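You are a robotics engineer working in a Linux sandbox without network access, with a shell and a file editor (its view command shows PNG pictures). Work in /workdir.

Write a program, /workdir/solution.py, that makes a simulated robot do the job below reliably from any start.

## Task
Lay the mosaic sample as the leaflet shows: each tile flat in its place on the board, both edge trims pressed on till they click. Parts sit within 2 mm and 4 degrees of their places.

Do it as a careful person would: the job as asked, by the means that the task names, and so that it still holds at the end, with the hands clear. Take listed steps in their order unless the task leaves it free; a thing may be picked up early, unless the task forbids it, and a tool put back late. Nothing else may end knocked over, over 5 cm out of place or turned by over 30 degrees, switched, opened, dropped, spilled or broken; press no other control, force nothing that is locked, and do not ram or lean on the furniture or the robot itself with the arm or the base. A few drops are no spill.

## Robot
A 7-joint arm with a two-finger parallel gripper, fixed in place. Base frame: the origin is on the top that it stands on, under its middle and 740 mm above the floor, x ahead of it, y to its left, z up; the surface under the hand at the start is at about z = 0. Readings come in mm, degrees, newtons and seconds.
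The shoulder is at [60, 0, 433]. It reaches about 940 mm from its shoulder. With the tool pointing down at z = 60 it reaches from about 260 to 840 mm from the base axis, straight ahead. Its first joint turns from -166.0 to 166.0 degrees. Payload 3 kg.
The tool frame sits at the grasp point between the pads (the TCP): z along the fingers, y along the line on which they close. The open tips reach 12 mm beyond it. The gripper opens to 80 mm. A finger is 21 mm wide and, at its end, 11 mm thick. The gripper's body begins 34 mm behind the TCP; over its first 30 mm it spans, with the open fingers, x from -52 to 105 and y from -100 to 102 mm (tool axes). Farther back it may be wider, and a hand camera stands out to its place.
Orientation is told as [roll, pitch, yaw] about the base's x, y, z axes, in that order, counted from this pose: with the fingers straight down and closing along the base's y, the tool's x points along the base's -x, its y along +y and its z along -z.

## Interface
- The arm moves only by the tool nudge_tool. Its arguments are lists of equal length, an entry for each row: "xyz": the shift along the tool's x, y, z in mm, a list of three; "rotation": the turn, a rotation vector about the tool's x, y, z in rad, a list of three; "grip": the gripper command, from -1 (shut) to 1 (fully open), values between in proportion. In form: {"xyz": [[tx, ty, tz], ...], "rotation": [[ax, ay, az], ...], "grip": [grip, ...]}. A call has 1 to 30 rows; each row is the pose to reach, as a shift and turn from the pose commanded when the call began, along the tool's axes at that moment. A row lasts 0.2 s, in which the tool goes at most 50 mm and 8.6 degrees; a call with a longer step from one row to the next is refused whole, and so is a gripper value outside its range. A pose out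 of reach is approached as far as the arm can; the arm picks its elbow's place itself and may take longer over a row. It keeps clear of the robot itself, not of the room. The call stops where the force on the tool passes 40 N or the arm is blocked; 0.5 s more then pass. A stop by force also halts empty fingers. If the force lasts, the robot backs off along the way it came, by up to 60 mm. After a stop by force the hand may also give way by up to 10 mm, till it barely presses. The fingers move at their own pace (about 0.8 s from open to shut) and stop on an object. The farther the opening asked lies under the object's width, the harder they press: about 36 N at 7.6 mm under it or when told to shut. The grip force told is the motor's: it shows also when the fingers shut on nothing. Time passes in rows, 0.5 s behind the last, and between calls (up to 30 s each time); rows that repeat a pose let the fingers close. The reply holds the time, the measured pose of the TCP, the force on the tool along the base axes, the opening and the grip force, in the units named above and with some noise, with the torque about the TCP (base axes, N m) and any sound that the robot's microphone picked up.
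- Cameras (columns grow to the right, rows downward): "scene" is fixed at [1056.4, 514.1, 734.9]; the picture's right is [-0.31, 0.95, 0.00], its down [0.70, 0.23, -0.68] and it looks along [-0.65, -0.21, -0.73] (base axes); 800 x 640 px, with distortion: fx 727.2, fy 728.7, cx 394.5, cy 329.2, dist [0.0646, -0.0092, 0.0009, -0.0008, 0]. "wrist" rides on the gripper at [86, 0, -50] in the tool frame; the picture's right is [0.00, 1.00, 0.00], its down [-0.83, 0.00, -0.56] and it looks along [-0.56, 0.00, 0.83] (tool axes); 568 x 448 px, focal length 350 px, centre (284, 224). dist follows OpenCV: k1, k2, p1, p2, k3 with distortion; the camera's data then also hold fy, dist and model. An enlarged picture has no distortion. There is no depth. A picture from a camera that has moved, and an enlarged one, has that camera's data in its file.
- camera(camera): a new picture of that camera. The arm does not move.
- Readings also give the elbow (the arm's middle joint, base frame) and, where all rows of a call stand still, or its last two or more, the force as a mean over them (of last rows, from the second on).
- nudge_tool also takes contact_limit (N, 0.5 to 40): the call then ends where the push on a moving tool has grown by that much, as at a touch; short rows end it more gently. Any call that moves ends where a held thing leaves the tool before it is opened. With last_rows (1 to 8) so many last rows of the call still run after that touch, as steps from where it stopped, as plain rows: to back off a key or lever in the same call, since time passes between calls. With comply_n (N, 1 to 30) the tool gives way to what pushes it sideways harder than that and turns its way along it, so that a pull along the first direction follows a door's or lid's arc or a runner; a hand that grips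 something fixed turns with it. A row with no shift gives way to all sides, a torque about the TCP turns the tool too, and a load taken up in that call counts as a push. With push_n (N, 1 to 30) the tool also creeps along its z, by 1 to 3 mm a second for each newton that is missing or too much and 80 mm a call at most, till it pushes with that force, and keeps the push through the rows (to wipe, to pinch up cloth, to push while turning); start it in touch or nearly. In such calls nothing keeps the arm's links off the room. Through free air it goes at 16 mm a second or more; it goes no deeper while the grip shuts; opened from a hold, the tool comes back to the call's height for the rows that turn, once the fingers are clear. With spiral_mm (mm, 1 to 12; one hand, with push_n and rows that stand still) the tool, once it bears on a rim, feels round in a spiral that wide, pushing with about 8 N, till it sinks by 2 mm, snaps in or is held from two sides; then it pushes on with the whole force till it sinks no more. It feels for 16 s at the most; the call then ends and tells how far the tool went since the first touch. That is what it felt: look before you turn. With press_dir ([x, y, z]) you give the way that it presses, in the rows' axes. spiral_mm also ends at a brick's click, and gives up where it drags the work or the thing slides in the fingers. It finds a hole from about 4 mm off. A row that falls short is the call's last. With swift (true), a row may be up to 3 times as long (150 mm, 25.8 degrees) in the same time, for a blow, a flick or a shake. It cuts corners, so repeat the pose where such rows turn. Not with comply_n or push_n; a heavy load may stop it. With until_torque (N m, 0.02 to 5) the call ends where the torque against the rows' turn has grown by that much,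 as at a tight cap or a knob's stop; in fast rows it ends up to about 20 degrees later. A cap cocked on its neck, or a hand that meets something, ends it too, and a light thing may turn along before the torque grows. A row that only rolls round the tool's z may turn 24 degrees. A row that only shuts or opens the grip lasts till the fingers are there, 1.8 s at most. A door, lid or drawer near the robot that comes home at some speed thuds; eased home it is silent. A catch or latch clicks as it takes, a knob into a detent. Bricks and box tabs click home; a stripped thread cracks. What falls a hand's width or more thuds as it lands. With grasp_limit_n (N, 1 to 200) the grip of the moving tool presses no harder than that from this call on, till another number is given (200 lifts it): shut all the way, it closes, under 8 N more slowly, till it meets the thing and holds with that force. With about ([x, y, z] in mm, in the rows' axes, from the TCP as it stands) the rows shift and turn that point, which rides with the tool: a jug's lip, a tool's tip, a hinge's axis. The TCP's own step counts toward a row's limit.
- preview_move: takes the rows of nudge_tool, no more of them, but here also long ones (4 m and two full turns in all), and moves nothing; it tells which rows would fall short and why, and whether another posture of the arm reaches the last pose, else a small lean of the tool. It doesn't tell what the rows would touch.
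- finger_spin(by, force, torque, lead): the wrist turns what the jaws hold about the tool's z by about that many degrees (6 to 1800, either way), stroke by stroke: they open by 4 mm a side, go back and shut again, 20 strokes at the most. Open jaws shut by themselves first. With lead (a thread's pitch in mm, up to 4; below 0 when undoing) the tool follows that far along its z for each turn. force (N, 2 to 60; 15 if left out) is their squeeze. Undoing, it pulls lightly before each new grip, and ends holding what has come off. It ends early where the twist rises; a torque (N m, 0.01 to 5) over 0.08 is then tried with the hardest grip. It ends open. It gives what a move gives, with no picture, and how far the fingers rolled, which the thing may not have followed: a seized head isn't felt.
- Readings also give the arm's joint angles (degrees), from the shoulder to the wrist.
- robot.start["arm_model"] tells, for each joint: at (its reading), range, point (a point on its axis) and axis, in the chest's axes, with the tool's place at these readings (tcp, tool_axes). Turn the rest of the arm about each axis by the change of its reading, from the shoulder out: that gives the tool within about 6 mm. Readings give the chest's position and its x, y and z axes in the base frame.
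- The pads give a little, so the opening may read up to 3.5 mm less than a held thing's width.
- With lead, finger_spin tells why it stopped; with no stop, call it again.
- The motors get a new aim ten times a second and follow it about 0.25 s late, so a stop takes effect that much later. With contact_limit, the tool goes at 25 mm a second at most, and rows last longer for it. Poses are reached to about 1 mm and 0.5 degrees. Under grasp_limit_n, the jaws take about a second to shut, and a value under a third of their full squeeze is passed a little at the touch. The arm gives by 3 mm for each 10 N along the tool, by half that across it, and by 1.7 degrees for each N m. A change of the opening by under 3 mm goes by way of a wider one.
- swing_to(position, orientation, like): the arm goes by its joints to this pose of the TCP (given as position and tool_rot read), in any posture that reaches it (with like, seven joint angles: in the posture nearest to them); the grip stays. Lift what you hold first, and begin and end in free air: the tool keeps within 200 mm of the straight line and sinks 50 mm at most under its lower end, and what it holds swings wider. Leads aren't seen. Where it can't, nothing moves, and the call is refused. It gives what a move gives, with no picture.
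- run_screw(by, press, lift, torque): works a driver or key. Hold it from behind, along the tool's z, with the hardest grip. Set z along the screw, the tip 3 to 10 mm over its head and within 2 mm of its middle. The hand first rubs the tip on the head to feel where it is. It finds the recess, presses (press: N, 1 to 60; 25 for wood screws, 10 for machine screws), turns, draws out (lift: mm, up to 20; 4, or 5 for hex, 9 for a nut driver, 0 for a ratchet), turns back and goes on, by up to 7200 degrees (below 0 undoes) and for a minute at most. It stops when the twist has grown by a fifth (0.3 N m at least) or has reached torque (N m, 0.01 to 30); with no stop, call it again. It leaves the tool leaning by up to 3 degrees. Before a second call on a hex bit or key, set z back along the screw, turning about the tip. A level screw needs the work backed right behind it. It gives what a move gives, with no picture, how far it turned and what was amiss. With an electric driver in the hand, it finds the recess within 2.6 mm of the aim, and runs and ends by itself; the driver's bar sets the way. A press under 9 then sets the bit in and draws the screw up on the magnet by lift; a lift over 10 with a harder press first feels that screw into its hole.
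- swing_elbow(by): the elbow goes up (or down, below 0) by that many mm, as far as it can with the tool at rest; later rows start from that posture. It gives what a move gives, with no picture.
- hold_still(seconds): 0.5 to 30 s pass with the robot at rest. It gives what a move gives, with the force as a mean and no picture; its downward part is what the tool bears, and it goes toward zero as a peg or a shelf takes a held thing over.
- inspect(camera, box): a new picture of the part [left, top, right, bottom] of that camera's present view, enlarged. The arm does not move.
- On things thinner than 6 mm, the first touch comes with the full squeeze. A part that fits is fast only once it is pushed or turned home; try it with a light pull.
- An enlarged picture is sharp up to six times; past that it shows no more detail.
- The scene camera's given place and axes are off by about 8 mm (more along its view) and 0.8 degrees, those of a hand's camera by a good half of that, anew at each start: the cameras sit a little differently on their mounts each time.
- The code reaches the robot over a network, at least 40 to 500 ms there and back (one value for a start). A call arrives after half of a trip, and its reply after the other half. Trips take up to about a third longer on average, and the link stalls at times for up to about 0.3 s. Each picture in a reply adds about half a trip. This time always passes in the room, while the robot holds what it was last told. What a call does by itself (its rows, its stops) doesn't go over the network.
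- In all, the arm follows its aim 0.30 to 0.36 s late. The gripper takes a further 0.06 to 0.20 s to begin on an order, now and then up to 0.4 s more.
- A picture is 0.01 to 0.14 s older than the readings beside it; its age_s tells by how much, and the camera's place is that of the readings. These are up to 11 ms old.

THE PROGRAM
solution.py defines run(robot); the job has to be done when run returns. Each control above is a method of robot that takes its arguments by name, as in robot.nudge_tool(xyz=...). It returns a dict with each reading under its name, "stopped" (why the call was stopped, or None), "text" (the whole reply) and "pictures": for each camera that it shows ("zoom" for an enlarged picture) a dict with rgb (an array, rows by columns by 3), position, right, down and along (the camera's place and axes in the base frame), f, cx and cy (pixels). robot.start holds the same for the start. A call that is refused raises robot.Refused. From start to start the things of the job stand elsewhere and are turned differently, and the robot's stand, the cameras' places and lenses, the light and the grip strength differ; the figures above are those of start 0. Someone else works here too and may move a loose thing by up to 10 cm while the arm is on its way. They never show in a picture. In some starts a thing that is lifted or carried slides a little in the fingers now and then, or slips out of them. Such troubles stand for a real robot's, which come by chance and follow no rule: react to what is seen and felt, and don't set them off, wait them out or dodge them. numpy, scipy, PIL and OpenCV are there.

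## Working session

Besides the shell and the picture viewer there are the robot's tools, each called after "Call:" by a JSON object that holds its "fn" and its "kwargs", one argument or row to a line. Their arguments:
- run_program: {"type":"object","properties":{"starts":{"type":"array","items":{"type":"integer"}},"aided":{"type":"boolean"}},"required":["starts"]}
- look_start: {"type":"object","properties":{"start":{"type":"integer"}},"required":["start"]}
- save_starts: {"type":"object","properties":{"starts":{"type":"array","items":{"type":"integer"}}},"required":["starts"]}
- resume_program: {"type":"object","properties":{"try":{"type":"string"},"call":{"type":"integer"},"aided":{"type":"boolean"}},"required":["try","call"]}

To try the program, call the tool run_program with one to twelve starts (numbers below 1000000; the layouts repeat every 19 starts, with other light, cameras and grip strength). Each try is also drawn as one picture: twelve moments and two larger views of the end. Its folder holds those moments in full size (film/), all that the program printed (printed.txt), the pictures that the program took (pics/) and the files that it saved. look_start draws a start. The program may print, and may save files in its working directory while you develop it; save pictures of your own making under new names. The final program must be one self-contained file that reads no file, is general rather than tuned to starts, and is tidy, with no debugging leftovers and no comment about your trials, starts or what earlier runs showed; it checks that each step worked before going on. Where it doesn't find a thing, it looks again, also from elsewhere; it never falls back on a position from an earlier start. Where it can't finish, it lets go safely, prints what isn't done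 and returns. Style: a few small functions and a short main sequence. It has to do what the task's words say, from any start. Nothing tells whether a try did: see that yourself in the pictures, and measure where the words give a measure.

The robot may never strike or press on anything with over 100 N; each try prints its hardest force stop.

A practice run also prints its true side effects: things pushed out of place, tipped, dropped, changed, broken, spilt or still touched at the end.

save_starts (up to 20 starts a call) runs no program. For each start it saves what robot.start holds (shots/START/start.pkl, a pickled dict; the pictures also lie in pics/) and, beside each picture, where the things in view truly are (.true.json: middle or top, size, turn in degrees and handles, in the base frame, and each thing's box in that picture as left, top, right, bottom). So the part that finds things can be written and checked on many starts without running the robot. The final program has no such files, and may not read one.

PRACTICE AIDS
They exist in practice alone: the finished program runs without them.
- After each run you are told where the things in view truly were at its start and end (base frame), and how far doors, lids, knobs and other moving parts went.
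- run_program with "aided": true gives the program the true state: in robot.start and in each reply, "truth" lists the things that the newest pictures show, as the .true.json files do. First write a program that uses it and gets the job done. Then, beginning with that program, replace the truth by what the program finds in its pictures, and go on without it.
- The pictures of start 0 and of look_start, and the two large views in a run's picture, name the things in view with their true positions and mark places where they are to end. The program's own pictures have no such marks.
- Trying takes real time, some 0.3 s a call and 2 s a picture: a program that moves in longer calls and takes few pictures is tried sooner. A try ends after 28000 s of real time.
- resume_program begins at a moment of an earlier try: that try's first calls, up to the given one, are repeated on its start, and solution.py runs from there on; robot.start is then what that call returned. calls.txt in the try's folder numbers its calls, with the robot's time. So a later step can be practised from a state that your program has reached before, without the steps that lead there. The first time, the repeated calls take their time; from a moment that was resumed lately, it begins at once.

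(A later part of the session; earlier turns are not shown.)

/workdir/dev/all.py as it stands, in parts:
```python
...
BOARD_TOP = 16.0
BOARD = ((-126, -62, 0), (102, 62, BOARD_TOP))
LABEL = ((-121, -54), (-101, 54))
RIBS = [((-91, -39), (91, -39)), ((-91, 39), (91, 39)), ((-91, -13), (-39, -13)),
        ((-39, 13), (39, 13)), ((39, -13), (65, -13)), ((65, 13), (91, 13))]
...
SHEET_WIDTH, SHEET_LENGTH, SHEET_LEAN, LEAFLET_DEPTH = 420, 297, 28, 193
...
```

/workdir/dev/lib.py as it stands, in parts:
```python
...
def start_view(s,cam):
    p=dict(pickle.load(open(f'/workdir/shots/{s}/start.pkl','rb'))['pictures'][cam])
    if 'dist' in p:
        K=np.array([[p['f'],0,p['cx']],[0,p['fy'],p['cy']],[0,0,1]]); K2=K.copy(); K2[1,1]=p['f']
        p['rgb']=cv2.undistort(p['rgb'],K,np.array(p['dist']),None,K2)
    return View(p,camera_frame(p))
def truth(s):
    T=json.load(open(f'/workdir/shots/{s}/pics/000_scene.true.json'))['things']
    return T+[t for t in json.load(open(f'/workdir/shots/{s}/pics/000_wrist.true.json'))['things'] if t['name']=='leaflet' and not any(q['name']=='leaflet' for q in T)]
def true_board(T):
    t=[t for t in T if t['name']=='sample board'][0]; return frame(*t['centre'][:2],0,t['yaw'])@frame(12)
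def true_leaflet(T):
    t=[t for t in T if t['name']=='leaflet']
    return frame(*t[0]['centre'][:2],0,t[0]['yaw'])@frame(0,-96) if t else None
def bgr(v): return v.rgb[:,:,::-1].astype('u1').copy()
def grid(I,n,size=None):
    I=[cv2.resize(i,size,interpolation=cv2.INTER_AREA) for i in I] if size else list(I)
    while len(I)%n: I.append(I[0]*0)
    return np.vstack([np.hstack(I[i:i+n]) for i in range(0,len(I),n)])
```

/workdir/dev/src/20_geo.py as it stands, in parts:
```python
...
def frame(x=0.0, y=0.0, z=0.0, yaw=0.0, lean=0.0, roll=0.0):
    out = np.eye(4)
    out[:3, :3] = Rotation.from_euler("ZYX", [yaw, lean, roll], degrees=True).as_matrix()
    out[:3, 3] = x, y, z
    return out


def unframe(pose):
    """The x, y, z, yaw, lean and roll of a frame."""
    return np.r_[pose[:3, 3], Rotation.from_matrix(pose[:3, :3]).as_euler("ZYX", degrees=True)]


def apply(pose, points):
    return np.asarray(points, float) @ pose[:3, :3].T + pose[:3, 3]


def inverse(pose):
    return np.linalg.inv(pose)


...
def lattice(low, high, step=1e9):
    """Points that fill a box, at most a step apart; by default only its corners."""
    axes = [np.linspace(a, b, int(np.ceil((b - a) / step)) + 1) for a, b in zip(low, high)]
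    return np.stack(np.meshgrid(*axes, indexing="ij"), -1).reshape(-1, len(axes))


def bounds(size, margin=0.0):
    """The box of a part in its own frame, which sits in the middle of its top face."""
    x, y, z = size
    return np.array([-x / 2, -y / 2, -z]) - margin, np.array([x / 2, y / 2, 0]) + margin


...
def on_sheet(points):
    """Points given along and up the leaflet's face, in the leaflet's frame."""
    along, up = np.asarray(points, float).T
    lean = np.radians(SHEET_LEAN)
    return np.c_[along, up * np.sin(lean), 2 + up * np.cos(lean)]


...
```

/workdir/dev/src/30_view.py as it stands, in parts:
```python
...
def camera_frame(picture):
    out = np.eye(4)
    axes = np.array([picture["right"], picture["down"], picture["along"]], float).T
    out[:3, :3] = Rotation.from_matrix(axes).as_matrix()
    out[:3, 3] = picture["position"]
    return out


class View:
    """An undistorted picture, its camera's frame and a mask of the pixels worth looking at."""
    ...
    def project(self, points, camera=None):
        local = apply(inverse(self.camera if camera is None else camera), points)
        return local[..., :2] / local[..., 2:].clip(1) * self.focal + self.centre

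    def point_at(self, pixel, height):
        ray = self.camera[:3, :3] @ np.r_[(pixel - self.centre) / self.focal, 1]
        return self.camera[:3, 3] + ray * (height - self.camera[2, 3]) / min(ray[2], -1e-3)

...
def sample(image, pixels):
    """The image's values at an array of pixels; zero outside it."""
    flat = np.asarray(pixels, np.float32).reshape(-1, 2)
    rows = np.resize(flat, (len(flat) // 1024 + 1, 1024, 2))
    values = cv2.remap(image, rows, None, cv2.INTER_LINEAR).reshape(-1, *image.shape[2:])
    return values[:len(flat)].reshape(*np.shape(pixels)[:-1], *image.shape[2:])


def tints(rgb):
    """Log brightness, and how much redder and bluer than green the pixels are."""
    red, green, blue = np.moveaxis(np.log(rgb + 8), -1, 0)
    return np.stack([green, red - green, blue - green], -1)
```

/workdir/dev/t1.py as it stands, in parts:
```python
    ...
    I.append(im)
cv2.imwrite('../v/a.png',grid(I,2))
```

View /workdir/v/a.png

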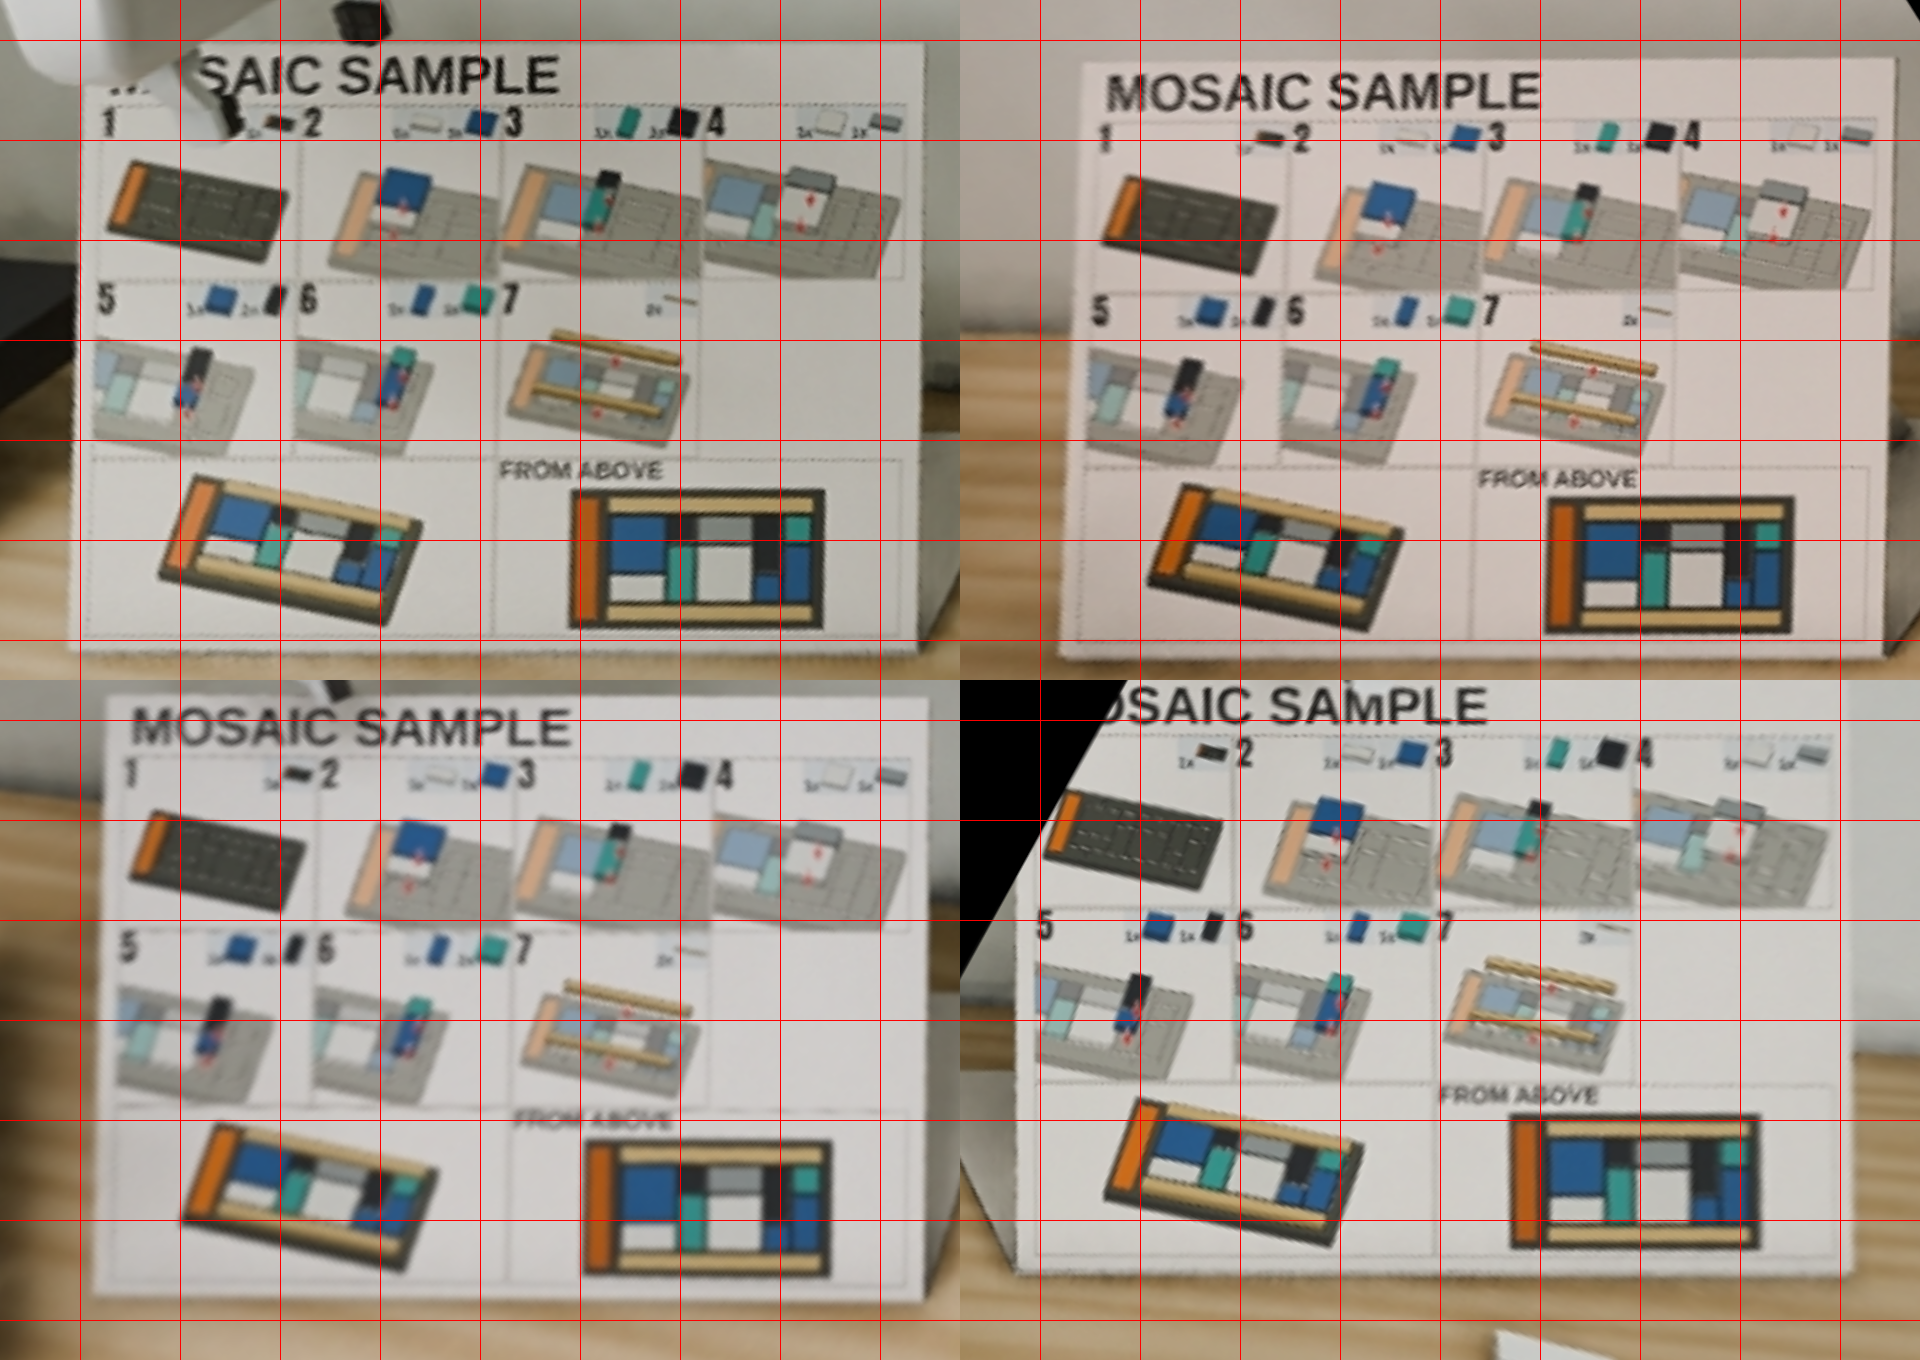

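```bash
cd /workdir/dev; cat > src/40_pattern.py <<'E'


# ---------------------------------------------------------------- finding the board and the leaflet

WOOD, PAPER, DARK = (0, 0.13, -0.24), (0.25, 0, 0), (-0.8, 0, 0)
ORANGE, BLUE = (-0.4, 0.6, -1.1), (-0.5, -0.6, 0.45)


def make_pattern(patches, place, step, anchors):
    """Points with the tints expected there, and the middles of the orange ones among them."""
    groups = [(place(lattice(low, high, step)), tint) for low, high, tint in patches]
    return (np.concatenate([points for points, _ in groups]),
            np.concatenate([[tint] * len(points) for points, tint in groups]), place(anchors))


BOARD_PATTERN = make_pattern(
    [((-118, -50), (-104, 50), ORANGE), ((-96, -58), (98, -44), DARK), ((-96, 44), (98, 58), DARK),
     ((97, -40), (97, 40), DARK), ((-96, -40), (-96, 40), DARK), ((-140, -60), (-140, 60), WOOD),
     ((116, -60), (116, 60), WOOD), ((-120, -76), (100, -76), WOOD), ((-120, 76), (100, 76), WOOD)],
    lambda points: np.c_[points, np.full(len(points), BOARD_TOP)], 8, [(-111, 0)])

LEAFLET_PATTERN = make_pattern(
    [((44, 18), (50, 74), ORANGE), ((62, 45), (81, 64), BLUE), ((146, 29), (152, 48), BLUE),
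     ((-154, 55), (-150, 72), ORANGE), ((-135, 63), (-119, 72), BLUE), ((132, 50), (136, 66), DARK),
     ((-170, 213), (-130, 227), DARK), ((120, 110), (200, 170), PAPER), ((-25, 10), (30, 75), PAPER),
     ((174, 10), (202, 85), PAPER), ((-202, 10), (-176, 85), PAPER), ((-200, 4), (200, 4), PAPER),
     ((-200, -14), (200, -14), WOOD)],
    on_sheet, 10, [(47, 46), (-152, 64)])


def find_pattern(view, pattern):
    """The frame in which a pattern with an orange patch matches the picture, or None."""
    points, expected, anchors = pattern
    tint = tints(cv2.GaussianBlur(view.rgb, (0, 0), 1.2))

    def mismatch(spot):
        pixels = view.project(apply(frame(spot[0], spot[1], 0, spot[2]), points))
        seen = sample(view.clear, pixels) > 0.99
        if seen.mean() < 0.6:
            return 1.0
        found, wanted = sample(tint, pixels[seen]), expected[seen]
        found, wanted = found - found.mean(0), wanted - wanted.mean(0)
        return 1 - (found * wanted).sum() / (np.linalg.norm(found) * np.linalg.norm(wanted) + 1e-6)

    orange = (tint[..., 1] > 0.36) & (tint[..., 2] < -0.4) & (view.clear > 0)
    orange = cv2.dilate(orange.astype(np.uint8), np.ones((5, 5), np.uint8))
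    _, _, stats, middles = cv2.connectedComponentsWithStats(orange)
    spots = []
    for blob in 1 + np.argsort(-stats[1:, cv2.CC_STAT_AREA])[:8]:
        for anchor, yaw in itertools.product(anchors, range(0, 360, 4)):
            origin = view.point_at(middles[blob], anchor[2]) - apply(frame(yaw=yaw), anchor)
            spots.append((origin[0], origin[1], yaw))
    fits = [minimize(mismatch, spot, method="Nelder-Mead",
                     options={"initial_simplex": spot + np.eye(4, 3) * (8, 8, 3), "xatol": 0.3})
            for spot in sorted(spots, key=mismatch)[:4]]
    best = min(fits, key=lambda fit: fit.fun, default=None)
    view.dbg = None if best is None else best.fun
    if best is None or best.fun > 0.25:
        return None
    return frame(best.x[0], best.x[1], 0, best.x[2])
E
cat > t2.py <<'E'
from lib import *
import time
for s in range(19):
    T=truth(s); out=f'{s:2d}'
    for cam in ('scene','wrist'):
        v=start_view(s,cam)
        for pat,tr in ((BOARD_PATTERN,true_board(T)),(LEAFLET_PATTERN,true_leaflet(T))):
            t=time.time(); F=find_pattern(v,pat)
            e='-' if F is None else ('?' if tr is None else str(unframe(inverse(tr)@F)[[0,1,3]].round(0)))
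            out+=' | %s %-17s'%('  --' if v.dbg is None else '%.2f'%v.dbg,e)
    print(out,'%.1f'%(time.time()-t),{q['foot_top_z'][0] for q in T})
E
python3 t2.py
```

```text
 0 | 0.15 [-8. -1. -0.]     | 0.05 [ 5.  7. -1.]     | 0.19 [-4. -8. -0.]     | 0.60 -                 0.3 {0.0}
 1 | 0.26 -                 | 0.08 [-4.  3.  0.]     | 0.61 -                 | 0.09 [-1.  6. -7.]     0.3 {0.0}
 2 | 0.14 [ 6. 18. -0.]     | 0.03 [18. 42. -2.]     | 0.67 -                 | 0.23 [1. 4. 0.]        0.4 {0.0}
 3 | 0.13 [-7.  5.  0.]     | 0.03 ?                 | 0.84 -                 | 0.61 -                 0.3 {0.0}
 4 | 0.10 [8. 1. 0.]        | 0.03 [-1. -6.  0.]     | 0.60 -                 | 0.11 [11. -1. -0.]     0.8 {0.0}
 5 | 0.34 -                 | 0.06 [10. -8. -1.]     | 0.75 -                 | 0.02 [ 3.  4. -1.]     0.2 {0.0}
 6 | 0.16 [-12.   7.  -1.]  | 0.03 ?                 | 0.07 [ 1. -2. -1.]     | 0.64 -                 0.2 {0.0}
 7 | 0.32 -                 | 0.08 [ 24. -12.  -2.]  | 0.86 -                 | 0.46 -                 0.2 {0.0}
 8 | 0.09 [  6. -19.   0.]  | 0.06 ?                 |   -- -                 |   -- -                 0.0 {0.0}
 9 | 0.09 [ 5.  9. -1.]     | 0.04 [ 8. 12. -1.]     | 0.53 -                 | 0.62 -                 0.4 {0.0}
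10 | 0.08 [ 1. -7.  0.]     | 0.05 [-5. -6. -1.]     | 0.36 -                 | 0.50 -                 0.8 {0.0}
11 | 0.15 [ -5. -14.  -0.]  | 0.03 ?                 | 0.54 -                 | 0.54 -                 0.8 {0.0}
12 | 0.24 [ 8. 12.  0.]     | 0.44 -                 | 0.42 -                 | 0.58 -                 0.7 {0.0}
13 | 0.18 [-16.  12.  -1.]  | 0.13 [18. -9. -3.]     | 0.53 -                 | 0.47 -                 0.4 {0.0}
14 | 0.16 [8. 6. 0.]        | 0.04 ?                 | 0.10 [ 6. -7. -0.]     | 0.22 ?                 0.4 {0.0}
15 | 0.08 [-1. -4.  0.]     | 0.05 [-1. -4.  1.]     | 0.69 -                 | 0.41 -                 0.3 {0.0}
16 | 0.36 -                 | 0.03 [-32.   4.   0.]  | 0.63 -                 | 0.49 -                 0.8 {0.0}
17 | 0.24 [  6. -13.  -1.]  | 0.06 [  5. -16.  -1.]  | 0.48 -                 | 0.54 -                 0.5 {0.0}
18 | 0.15 [-9.  6. -0.]     | 0.14 [-10.  12.  -0.]  | 0.67 -                 | 0.02 [ 1. -2. -0.]     0.4 {0.0}
```

```bash
cd /workdir/dev; sed -i 's/best.fun > 0.25/best.fun > 0.4/' src/40_pattern.py; cat > t3.py <<'E'
from lib import *
I=[]
for s in range(19):
    v=start_view(s,'scene'); out=f'{s:2d}'; im=bgr(v)
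    for pat in (BOARD_PATTERN,LEAFLET_PATTERN):
        F=find_pattern(v,pat)
        if F is None: continue
        px=v.project(apply(F,pat[0])); t=sample(tints(v.rgb),px); w=np.median(t[(pat[1]==WOOD).all(1)],0)
        for c in (WOOD,ORANGE,DARK,PAPER,BLUE):
            k=(pat[1]==c).all(1)
            if k.any(): out+=' '+str(np.median(t[k],0)-[w[0],0,0]).replace('0.','.')
        out+=' |'
        for q in px: cv2.circle(im,tuple(int(a) for a in q),1,(0,0,255),-1)
    print(out)
    if s in (5,7,12,16): I.append(im)
cv2.imwrite('../v/a.png',grid(I,2))
E
python3 t3.py
```

```text
 0 [ .    .08 -.26] [-.17  .43 -.72] [-.57 -.1  -.11] | [ .    .06 -.18] [-.37  .43 -.55] [-.59 -.07 -.12] [ .22 -.03 -.02] [-.41 -.55  .33] |
 1 [ .    .15 -.23] [-.2  .4 -.4] [-.43  .03 -.18] | [ .    .19 -.39] [-.42  .61 -1.12] [-.2   .01 -.12] [ .38  .04 -.06] [-.46 -.53  .3 ] |
 2 [ .    .17 -.34] [-.07  .5  -.87] [-.38 -.03 -.09] | [ .    .16 -.3 ] [-.37  .55 -.83] [-.71 -.02 -.11] [ .37  .01 -.03] [-.42 -.65  .37] |
 3 [ .    .2  -.38] [-.02  .55 -1.44] [-.41 -.03 -.11] | [ .    .18 -.34] [-.3   .58 -1.02] [-.54  .01 -.12] [ .46  .01 -.01] [-.33 -.57  .37] |
 4 [ .    .12 -.27] [-.09  .46 -.8 ] [-.44 -.09 -.06] | [ .    .12 -.25] [-.45  .55 -.88] [-.66 -.08 -.06] [ .3  -.01 -.01] [-.5  -.8   .41] |
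 5 [ .    .12 -.23] [-.21  .38 -.39] [-.34 -.03 -.12] | [ .    .12 -.23] [-.47  .51 -.78] [-.71 -.01 -.15] [ .19  .02 -.04] [-.52 -.54  .31] |
 6 [ .    .21 -.48] [-.27  .57 -1.35] [-.61 -.02 -.21] | [ .    .19 -.42] [-.42  .61 -1.41] [-.64  .03 -.23] [ .37  .04 -.08] [-.48 -.57  .29] |
 7 [ .    .18 -.27] [-.05  .42 -.46] [-.39  .02 -.11] | [ .    .21 -.35] [-.48  .53 -.76] [-.58  .04 -.14] [ .38  .06 -.04] [-.46 -.53  .34] |
 8 [ .    .17 -.35] [-.03  .46 -.84] [-.45 -.04 -.1 ] | [ .    .14 -.25] [-.47  .48 -.65] [-.69 -.02 -.11] [ .32 -.   -.01] [-.46 -.59  .36] |
 9 [ .    .13 -.2 ] [-.13  .43 -.51] [-.48 -.03 -.06] | [ .    .14 -.22] [-.52  .55 -.81] [-.78 -.01 -.09] [ .28  .02 -.01] [-.56 -.59  .37] |
10 [ .    .21 -.39] [-.03  .5  -.85] [-.46  .01 -.15] | [ .    .2  -.36] [-.37  .58 -.98] [-.53  .05 -.16] [ .42  .03 -.05] [-.38 -.53  .33] |
11 [ .    .12 -.23] [-.31  .43 -.56] [-.41 -.06 -.07] | [ .    .09 -.18] [-.47  .52 -.76] [-.78 -.03 -.11] [ .21 -.01 -.01] [-.52 -.58  .37] |
12 [ .    .16 -.27] [-.09  .39 -.44] [-.37  .02 -.16] |
13 [ .    .1  -.27] [-.2   .48 -1.17] [-.43 -.08 -.09] | [ .    .11 -.28] [-.32  .47 -.73] [-.45 -.04 -.1 ] [ .35 -.04 -.  ] [-.36 -.54  .36] |
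14 [ .    .16 -.34] [-.07  .56 -1.46] [-.43 -.07 -.07] | [ .    .15 -.31] [-.33  .54 -.81] [-.72 -.04 -.08] [ .44  .   -.01] [-.36 -.69  .39] |
15 [ .    .05 -.15] [-.13  .34 -.4 ] [-.41 -.13 -.03] | [ .    .06 -.17] [-.47  .46 -.61] [-.77 -.1  -.07] [ .19 -.02 -.02] [-.53 -.73  .38] |
16 [ .    .13 -.26] [-.19  .39 -.44] [-.36 -.01 -.16] | [ .    .15 -.31] [-.49  .56 -1.09] [-.75  .03 -.2 ] [ .3   .02 -.06] [-.52 -.55  .31] |
17 [ .    .15 -.24] [-.06  .39 -.39] [-.37  .01 -.14] | [ .    .16 -.25] [-.43  .53 -.73] [-.62  .06 -.19] [ .26  .05 -.06] [-.42 -.43  .28] |
18 [ .    .17 -.31] [-.21  .47 -.61] [-.42  .   -.14] | [ .    .18 -.34] [-.52  .62 -1.2 ] [ .27  .02 -.02] [ .35  .03 -.05] [-.53 -.54  .33] |
```

View /workdir/v/a.png

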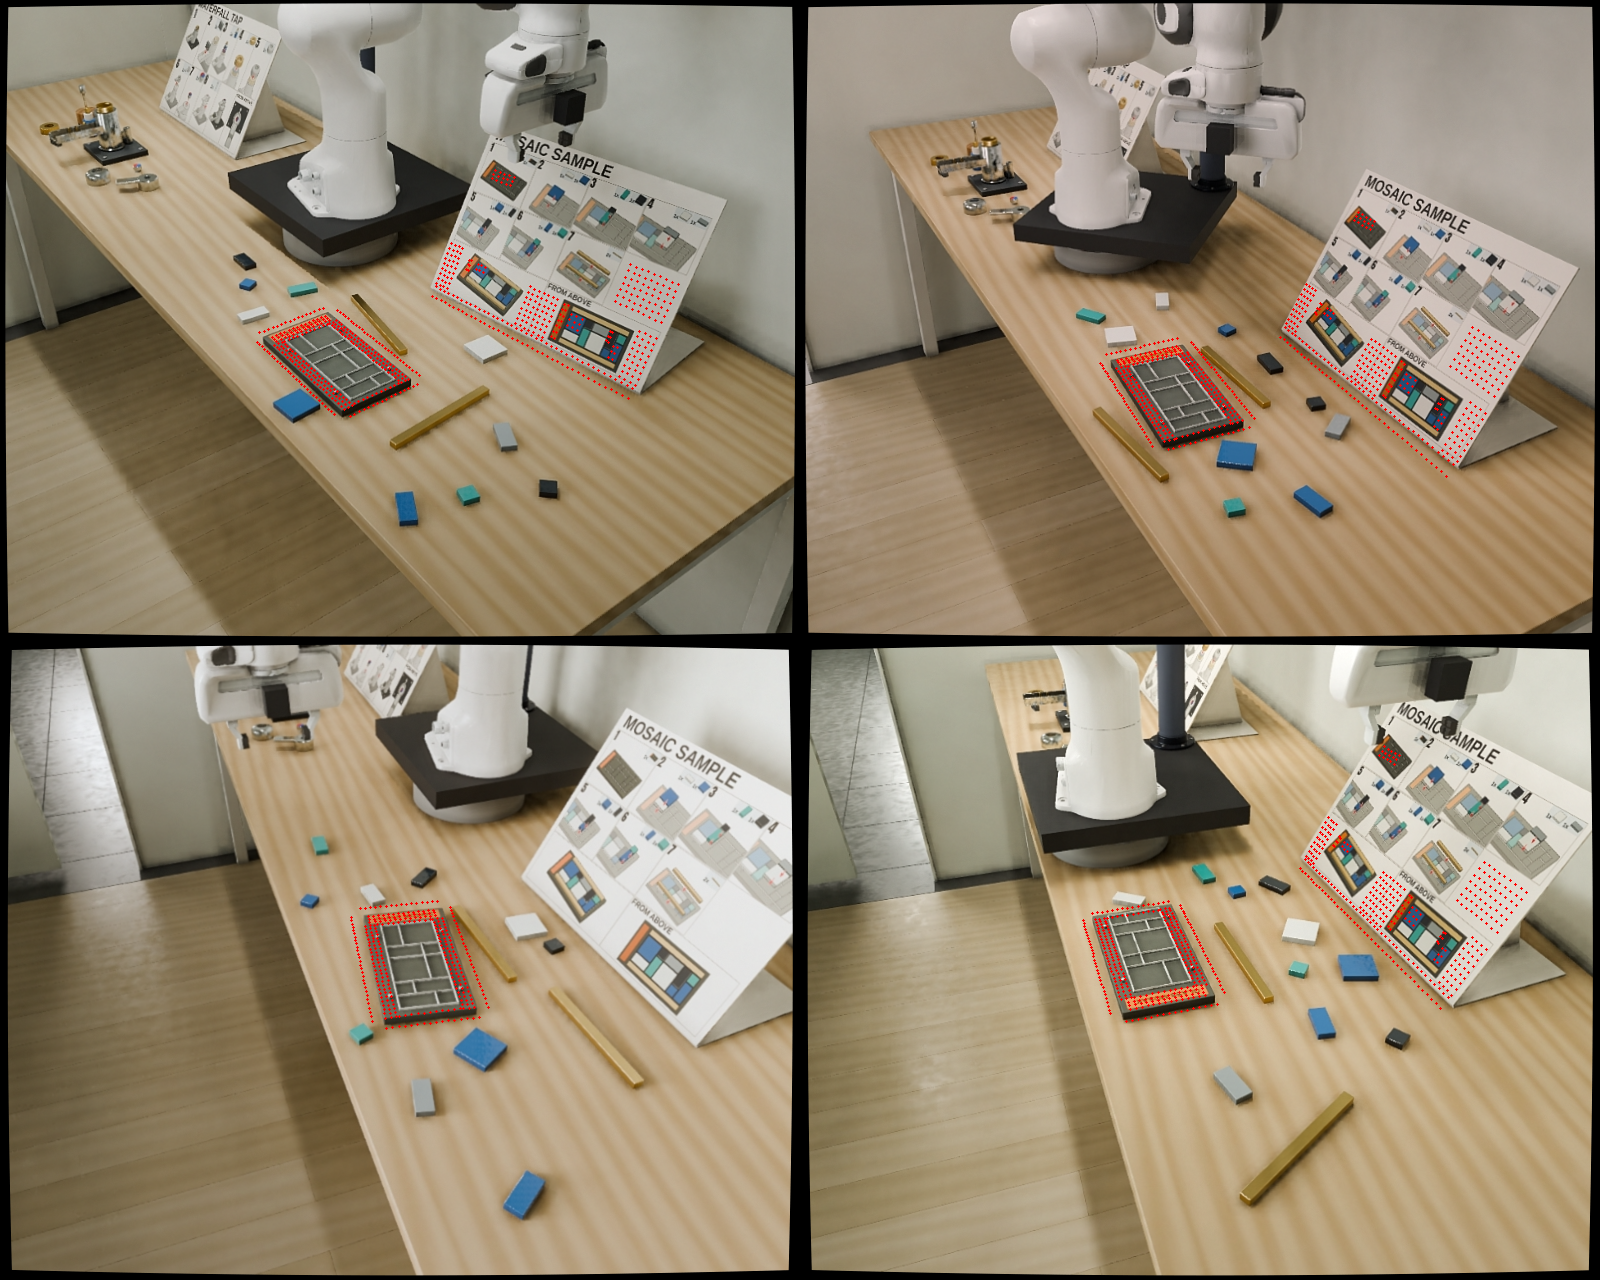

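```bash
cd /workdir/dev; python3 - <<'E'
s=open('src/40_pattern.py').read()
a=s.index('WOOD, PAPER'); b=s.index('def find_pattern')
s=s[:a]+'''WOOD, PAPER, DARK = (0, 0.14, -0.28), (0.3, 0, -0.03), (-0.55, -0.03, -0.1)
ORANGE, BLUE = (-0.2, 0.5, -0.75), (-0.45, -0.55, 0.35)


def make_pattern(patches, anchors, step, place=np.array):
    """Points with the tints expected there, and the middles of the orange patches among them."""
    groups = [(place(lattice(low, high, step)), tint) for low, high, tint in patches]
    return (np.concatenate([points for points, _ in groups]),
            np.concatenate([[tint] * len(points) for points, tint in groups]), place(anchors))


BOARD_PATTERN = make_pattern(
    [((-118, -50, 16), (-104, 50, 16), ORANGE), ((-96, -58, 16), (98, -45, 16), DARK),
     ((-96, 45, 16), (98, 58, 16), DARK), ((97, -40, 16), (97, 40, 16), DARK),
     ((-96, -40, 16), (-96, 40, 16), DARK), ((-143, -60, 6), (-143, 60, 6), WOOD),
     ((119, -60, 6), (119, 60, 6), WOOD), ((-120, -79, 6), (100, -79, 6), WOOD),
     ((-120, 79, 6), (100, 79, 6), WOOD)], [(-111, 0, 16)], 8)

LEAFLET_PATTERN = make_pattern(
    [((44, 18), (50, 74), ORANGE), ((62, 45), (81, 64), BLUE), ((146, 29), (152, 48), BLUE),
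     ((-154, 55), (-150, 72), ORANGE), ((-135, 63), (-119, 72), BLUE), ((132, 50), (136, 66), DARK),
     ((-170, 213), (-130, 227), DARK), ((120, 110), (200, 170), PAPER), ((-25, 10), (30, 75), PAPER),
     ((174, 10), (202, 85), PAPER), ((-202, 10), (-176, 85), PAPER), ((-200, 4), (200, 4), PAPER),
     ((-200, -14), (200, -14), WOOD)], [(47, 46), (-152, 64)], 10, on_sheet)


'''+s[b:]
a=s.index('    orange = (tint'); b=s.index('    spots = []')
s=s[:a]+'''    redness = (tint[..., 1] - np.percentile(tint[..., 1], 75) - 0.12).clip(0) * view.clear
    _, blobs, _, middles = cv2.connectedComponentsWithStats(
        cv2.dilate((redness > 0).astype(np.uint8), np.ones((5, 5), np.uint8)))
'''+s[b:]
s=s.replace("1 + np.argsort(-stats[1:, cv2.CC_STAT_AREA])[:8]","1 + np.argsort(-np.bincount(blobs.ravel(), redness.ravel() ** 2)[1:])[:8]").replace('best.fun > 0.4','best.fun > 0.3')
open('src/40_pattern.py','w').write(s)
E
python3 t2.py | cut -c1-104
```

```text
 0 | 0.12 [-6. -0. -1.]     | 0.03 [ 4.  7. -1.]     | 0.16 [-4. -2. -1.]     | 0.61 -                 0
 1 | 0.11 [ 5. -1.  1.]     | 0.07 [-5.  3.  0.]     | 0.65 -                 | 0.12 [-1.  6. -7.]     0
 2 | 0.07 [ 8. 25.  0.]     | 0.02 [18. 42. -2.]     | 0.52 -                 | 0.22 [-4.  3.  0.]     0
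 3 | 0.12 [-7.  5.  0.]     | 0.02 ?                 | 0.73 -                 | 0.55 -                 0
 4 | 0.04 [8. 1. 1.]        | 0.02 [-0. -5.  0.]     | 0.65 -                 | 0.11 [12. -1.  0.]     0
 5 | 0.19 [14. -7.  2.]     | 0.05 [10. -8. -1.]     | 0.64 -                 | 0.03 [ 3.  3. -0.]     0
 6 | 0.10 [-15.   6.  -2.]  | 0.03 ?                 | 0.05 [ 1. -3. -1.]     | 0.72 -                 0
 7 | 0.16 [26. -6. -1.]     | 0.07 [ 24. -12.  -1.]  | 0.15 [-8.  0.  1.]     | 0.50 -                 0
 8 | 0.06 [  5. -20.   0.]  | 0.04 ?                 | 0.70 -                 | 0.51 -                 0
 9 | 0.05 [ 4.  8. -1.]     | 0.03 [ 8. 12. -1.]     | 0.57 -                 | 0.65 -                 0
10 | 0.06 [ 0. -8.  0.]     | 0.04 [-5. -6. -0.]     | 0.20 [-0.  1. -1.]     | 0.15 [ 1. -5. -0.]     1
11 | 0.05 [ -8. -15.  -0.]  | 0.03 ?                 | 0.50 -                 | 0.54 -                 0
12 | 0.17 [ 7. 12.  1.]     | 0.08 ?                 | 0.29 [0. 4. 0.]        | 0.57 -                 0
13 | 0.17 [-16.  12.  -1.]  | 0.12 [18. -9. -3.]     | 0.58 -                 | 0.52 -                 0
14 | 0.09 [ 6.  6. -0.]     | 0.03 ?                 | 0.07 [ 6. -8. -1.]     | 0.19 ?                 0
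15 | 0.04 [-1. -4.  0.]     | 0.04 [-0. -4.  1.]     | 0.56 -                 | 0.41 -                 1
16 | 0.10 [28.  2.  1.]     | 0.03 [-33.   4.   0.]  | 0.70 -                 | 0.51 -                 0
17 | 0.14 [  5. -13.  -0.]  | 0.06 [  5. -16.  -1.]  | 0.49 -                 | 0.54 -                 0
18 | 0.06 [-13.   5.  -1.]  | 0.14 [-10.  12.  -0.]  | 0.67 -                 | 0.03 [ 2. -2.  0.]     0
```

```bash
cd /workdir/dev; cat > src/50_edges.py <<'E'


# ---------------------------------------------------------------- exact poses from edges

def loop(corners):
    return [(corners[i - 1], corners[i]) for i in range(len(corners))]


def rectangle(low, high, z):
    """The corners of a level rectangle, anticlockwise."""
    return np.array([(low[0], low[1], z), (high[0], low[1], z), (high[0], high[1], z), (low[0], high[1], z)])


def board_edges(eye):
    """The board's clean edges as seen from a point, each with its brighter side on the left."""
    edges = loop(rectangle(*LABEL, BOARD_TOP))
    for start, end in loop(rectangle(*BOARD, BOARD_TOP)):
        if np.cross(end - start, eye - start)[2] > 0:
            edges.append((end, start))
    for ends in RIBS:
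        for start, end in itertools.permutations(np.c_[ends, [BOARD_TOP] * 2]):
            right = np.cross(end - start, (0, 0, 1)) / np.linalg.norm(end - start)
            slope = right @ (start - eye) / (eye[2] - BOARD_TOP)
            if slope > 0.15:
                far_side = right * max(0.38 + 4.17 * slope, 0.95 + 2.5 * slope)
                edges.append((start + far_side, end + far_side))
    return edges


def leaflet_edges(eye):
    return loop(on_sheet(rectangle((-SHEET_WIDTH / 2, 0), (SHEET_WIDTH / 2, SHEET_LENGTH), 0)[:, :2]))


def part_edges(size, eye, lower, radius=1.0):
    """A part's outline as seen from a point: its far upper edges and, on request, its near lower ones."""
    low, high = bounds(size, -radius)
    edges = []
    for start, end in loop(rectangle(low, high, high[2])):
        along = (end - start) / np.linalg.norm(end - start)
        drop = np.array([0, 0, low[2] - high[2]]) * (np.cross(along, eye - start)[2] < -radius)
        grazing = np.cross(along, eye - start - drop)
        if lower or not drop.any():
            offset = drop + radius * grazing / np.linalg.norm(grazing)
            edges.append((start + offset, end + offset))
    return edges


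def match_edges(view, pose, camera, edges, reach, signed, spacing):
    """Points on a model's edges, with the nearby edges of the picture that they belong to."""
    points, ahead = [], []
    for start, end in edges:
        length = np.linalg.norm(end - start)
        for part in np.linspace(2.5, length - 2.5, max(int(length / spacing), 4)) / length:
            points.append(start + part * (end - start))
            ahead.append(points[-1] + (end - start) / length)
    points = np.array(points)
    pixels = view.project(apply(pose, points), camera)
    along = view.project(apply(pose, ahead), camera) - pixels
    scale = view.focal / apply(inverse(camera) @ pose, points)[:, 2].clip(20)
    left = along[:, ::-1] * (1, -1) / (np.linalg.norm(along, axis=1, keepdims=True) + 1e-9)
    offsets = np.linspace(-1.4, 1.4, 57) * reach
    lines = pixels[:, None] + (left * scale[:, None])[:, None] * offsets[:, None]
    seen = sample(view.clear, lines[:, 8:-8]).min(1) > 0.99
    profile = np.mean([sample(view.rgb, lines + k * along[:, None]) for k in (-1, -0.5, 0, 0.5, 1)], 0)
    blur = max(2.0, 0.8 / (np.median(scale) * reach / 20))
    rise = gaussian_filter1d(profile, blur, axis=1, order=1) * blur * 2.5
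    strength = np.linalg.norm(rise, axis=2) * (rise.sum(2) > 0 if signed else 1)
    peak = 8 + (strength.clip(max=60) + 0.1 * strength)[:, 8:-8].__mul__(
        np.exp(-0.5 * (offsets[8:-8] / reach) ** 2)).argmax(1)
    rows = np.arange(len(points))
    for _ in range(4):
        peak = (peak + np.argmax([strength[rows, peak + k] for k in (-1, 0, 1)], 0) - 1).clip(1, 55)
    before, top, after = (strength[rows, peak + k] for k in (-1, 0, 1))
    shift = offsets[peak] + ((before - after) / (2 * (before + after - 2 * top) - 1e-6)).clip(-1, 1) * reach / 20
    good = seen & (top > 8)
    found = pixels + left * (scale * shift)[:, None]
    return points[good], found[good], (left / scale[:, None])[good], seen.sum()


def fit_edges(views, place, edges, spread, reaches, signed=False, spacing=4):
    """Fit small changes of the given spread; place(changes, view) gives the model's and camera's frames.

    Returns the changes, their standard errors and the share of the visible edge points that fit.
    """
    def misses(changes):
        out = []
        for view, (points, found, across, _) in zip(views, matches):
            pose, camera = place(changes, view)
            out.append(((view.project(apply(pose, points), camera) - found) * across).sum(1))
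        return np.concatenate(out)

    def cost(changes):
        miss = misses(changes) / noise
        return np.r_[np.sign(miss) * np.sqrt(np.log1p(miss ** 2)), changes / spread]

    changes = np.zeros(len(spread))
    for reach in reaches:
        noise, matches = reach / 4, []
        for view in views:
            pose, camera = place(changes, view)
            eye = apply(inverse(pose), camera[:3, 3])
            matches.append(match_edges(view, pose, camera, edges(eye), reach, signed, spacing))
        fit = least_squares(cost, changes, x_scale=spread, max_nfev=12)
        changes = fit.x
    errors = np.sqrt(np.diag(inverse(fit.jac.T @ fit.jac)))
    fit_edges.dbg = (matches, misses(changes))
    return changes, errors, (abs(misses(changes)) < 2 * noise).sum() / max(sum(m[3] for m in matches), 1)
E
cat > t4.py <<'E'
from lib import *
import time
L=[l for l in pickle.load(open('../runs/004_start3/log.pkl','rb')) if l[0]=='cal']
V=[]
for l in L:
    v=View(l[2],camera_frame(l[2])); v.clear[325:]=0; V.append(v)
    F=find_pattern(v,BOARD_PATTERN); print(l[1]['position'],l[1]['tool_rot'],v.dbg.round(2),None if F is None else unframe(F)[[0,1,3]])
def cal(views,B):
    t=time.time()
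    x,e,q=fit_edges(views,lambda c,v:(B@frame(c[0],c[1],0,c[2]),v.camera@frame(*c[3:])),board_edges,np.array([20,20,5,5,5,5,.6,.6,.6]),(12,8,4,2,1.2,1.2),True)
    print(unframe(B@frame(x[0],x[1],0,x[2]))[[0,1,3]],x[3:],e,round(q,2),round(time.time()-t,1))
    return x
B=frame(478,290,0,44)
x=cal(V,B)
M,m=fit_edges.dbg; P=np.concatenate([a[0] for a in M])
for n,k in [('lab x0',abs(P[:,0]+121)<.01),('lab x1',abs(P[:,0]+101)<.01),('lab y-',abs(P[:,1]+54)<.01),('lab y+',abs(P[:,1]-54)<.01),('x0',P[:,0]==-126),('x1',P[:,0]==102),('y-',P[:,1]==-62),('y+',P[:,1]==62),('ribs',(abs(P[:,0])<99)&(abs(P[:,1])<46))]:
    print(n,k.sum(),np.percentile(m[k],[10,50,90]))
for idx in ([0,1,2,3],[0,2,4,6],[1,3,5,7],[4,5,6,7],[8,9,10,11],[0,5,9,13]): cal([V[i] for i in idx],B)
E
python3 t4.py
```

```text
[472.8, 284.1, 149.1] [-0.1, -0.1, 44.8] 0.57 None
[444.0, 256.5, 91.4] [-0.1, -0.1, 44.8] 0.44 None
[488.9, 325.3, 69.8] [-0.1, -0.1, 44.8] 1.0 None
[462.1, 300.1, 149.7] [-0.1, 0.2, 134.9] 0.25 [497.36 285.85  44.88]
[441.6, 248.2, 70.7] [-0.1, 0.2, 134.9] 1.0 NoneTraceback (most recent call last):
  File "/workdir/dev/t4.py", line 7, in <module>
    F=find_pattern(v,BOARD_PATTERN); print(l[1]['position'],l[1]['tool_rot'],v.dbg.round(2),None if F is None else unframe(F)[[0,1,3]])
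                                                                             ^^^^^^^^^^^
AttributeError: 'NoneType' object has no attribute 'round'
```

```bash
cd /workdir/dev; sed -i '/F=find_pattern/d' t4.py; python3 t4.py; python3 - <<'E'
import pickle
for l in pickle.load(open('../runs/004_start3/log.pkl','rb')):
    if l[0]=='cal': print(l[1]['position'],l[1]['tool_rot'],end='; ')
E
```

```text
[484.15 293.92  44.93] [ 5.24 -0.19  4.68  0.24 -0.47  0.06] [0.01 0.01 0.02 0.05 0.03 0.02 0.01 0.02 0.01] 0.82 5.5
lab x0 197 [0.08 0.29 0.42]
lab x1 217 [-0.22 -0.05  0.15]
lab y- 35 [-0.14  0.08  0.5 ]
lab y+ 31 [-0.    0.33  0.42]
x0 184 [0.09 0.54 0.78]
x1 236 [0.56 0.76 0.86]
y- 406 [0.86 1.07 1.19]
y+ 364 [-0.4   0.2   0.42]
ribs 2233 [-0.11  0.07  0.22]
[484.25 293.87  44.92] [ 5.2  -0.22  4.73  0.22 -0.47  0.06] [0.04 0.04 0.04 0.14 0.08 0.05 0.04 0.04 0.02] 0.8 2.5
[484.15 293.91  45.24] [ 4.77 -0.27  4.68 -0.02 -0.28  0.05] [0.02 0.02 0.07 0.12 0.11 0.05 0.07 0.04 0.03] 0.81 1.5
[484.35 294.06  45.17] [ 4.56  0.13  4.84  0.08 -0.31  0.17] [0.06 0.04 0.08 0.21 0.11 0.04 0.07 0.06 0.03] 0.84 1.6
[484.19 294.03  45.17] [ 4.53  0.24  4.67  0.12 -0.24  0.21] [0.03 0.03 0.04 0.11 0.08 0.05 0.03 0.03 0.02] 0.85 1.7
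[483.85 294.17  45.04] [ 4.84 -0.6   4.38  0.15 -0.32  0.02] [0.08 0.08 0.04 0.14 0.11 0.06 0.03 0.03 0.03] 0.77 1.6
[484.18 293.88  44.99] [ 5.01 -0.17  4.68  0.17 -0.39  0.06] [0.02 0.03 0.05 0.11 0.08 0.05 0.04 0.04 0.02] 0.78 1.7
[472.8, 284.1, 149.1] [-0.1, -0.1, 44.8]; [444.0, 256.5, 91.4] [-0.1, -0.1, 44.8]; [488.9, 325.3, 69.8] [-0.1, -0.1, 44.8]; [462.1, 300.1, 149.7] [-0.1, 0.2, 134.9]; [441.6, 248.2, 70.7] [-0.1, 0.2, 134.9]; [509.1, 319.9, 70.3] [0.0, -0.2, 134.9]; [476.7, 284.1, 129.7] [-0.1, 0.2, -160.1]; [475.7, 284.3, 130.3] [0.0, -0.2, 89.8]; [490.3, 270.9, 151.0] [0.2, 0.0, -45.0]; [440.9, 249.4, 72.4] [0.2, 0.0, -45.0]; [511.9, 321.6, 73.6] [0.1, 0.1, -45.0]; [477.0, 286.4, 200.6] [0.1, -0.1, -0.2]; [476.1, 285.0, 130.1] [0.1, 25.0, 44.9]; [476.7, 284.7, 129.8] [0.1, -20.0, 45.0]; [476.1, 284.2, 130.2] [19.8, 0.0, 44.9]; 
```

```bash
cd /workdir/dev; cat > t5.py <<'E'
from lib import *
L=[l for l in pickle.load(open('../runs/004_start3/log.pkl','rb')) if l[0]=='cal']
B=frame(484.15,293.92,0,44.93); I=[]
for i in (3,4,5,8,9,10):
    v=View(L[i][2],camera_frame(L[i][2])@frame(5.24,-.19,4.68,.24,-.47,.06))
    sg=-1 if i>=8 else 1
    X,Y=np.meshgrid(np.arange(-130,110,1/7),sg*np.arange(68,34,-1/7))
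    im=sample(v.rgb,v.project(apply(B,np.dstack([X,Y,0*X+16]))))[:,:,::-1].astype('u1').copy()
    im[6*7,::4]=(0,0,255); im[14*7,:250:4]=(0,0,255); im[29*7,::4]=(0,0,255); I.append(im)
cv2.imwrite('../v/a.png',np.vstack(I))
E
python3 t5.py
```

```text
(no output)
```

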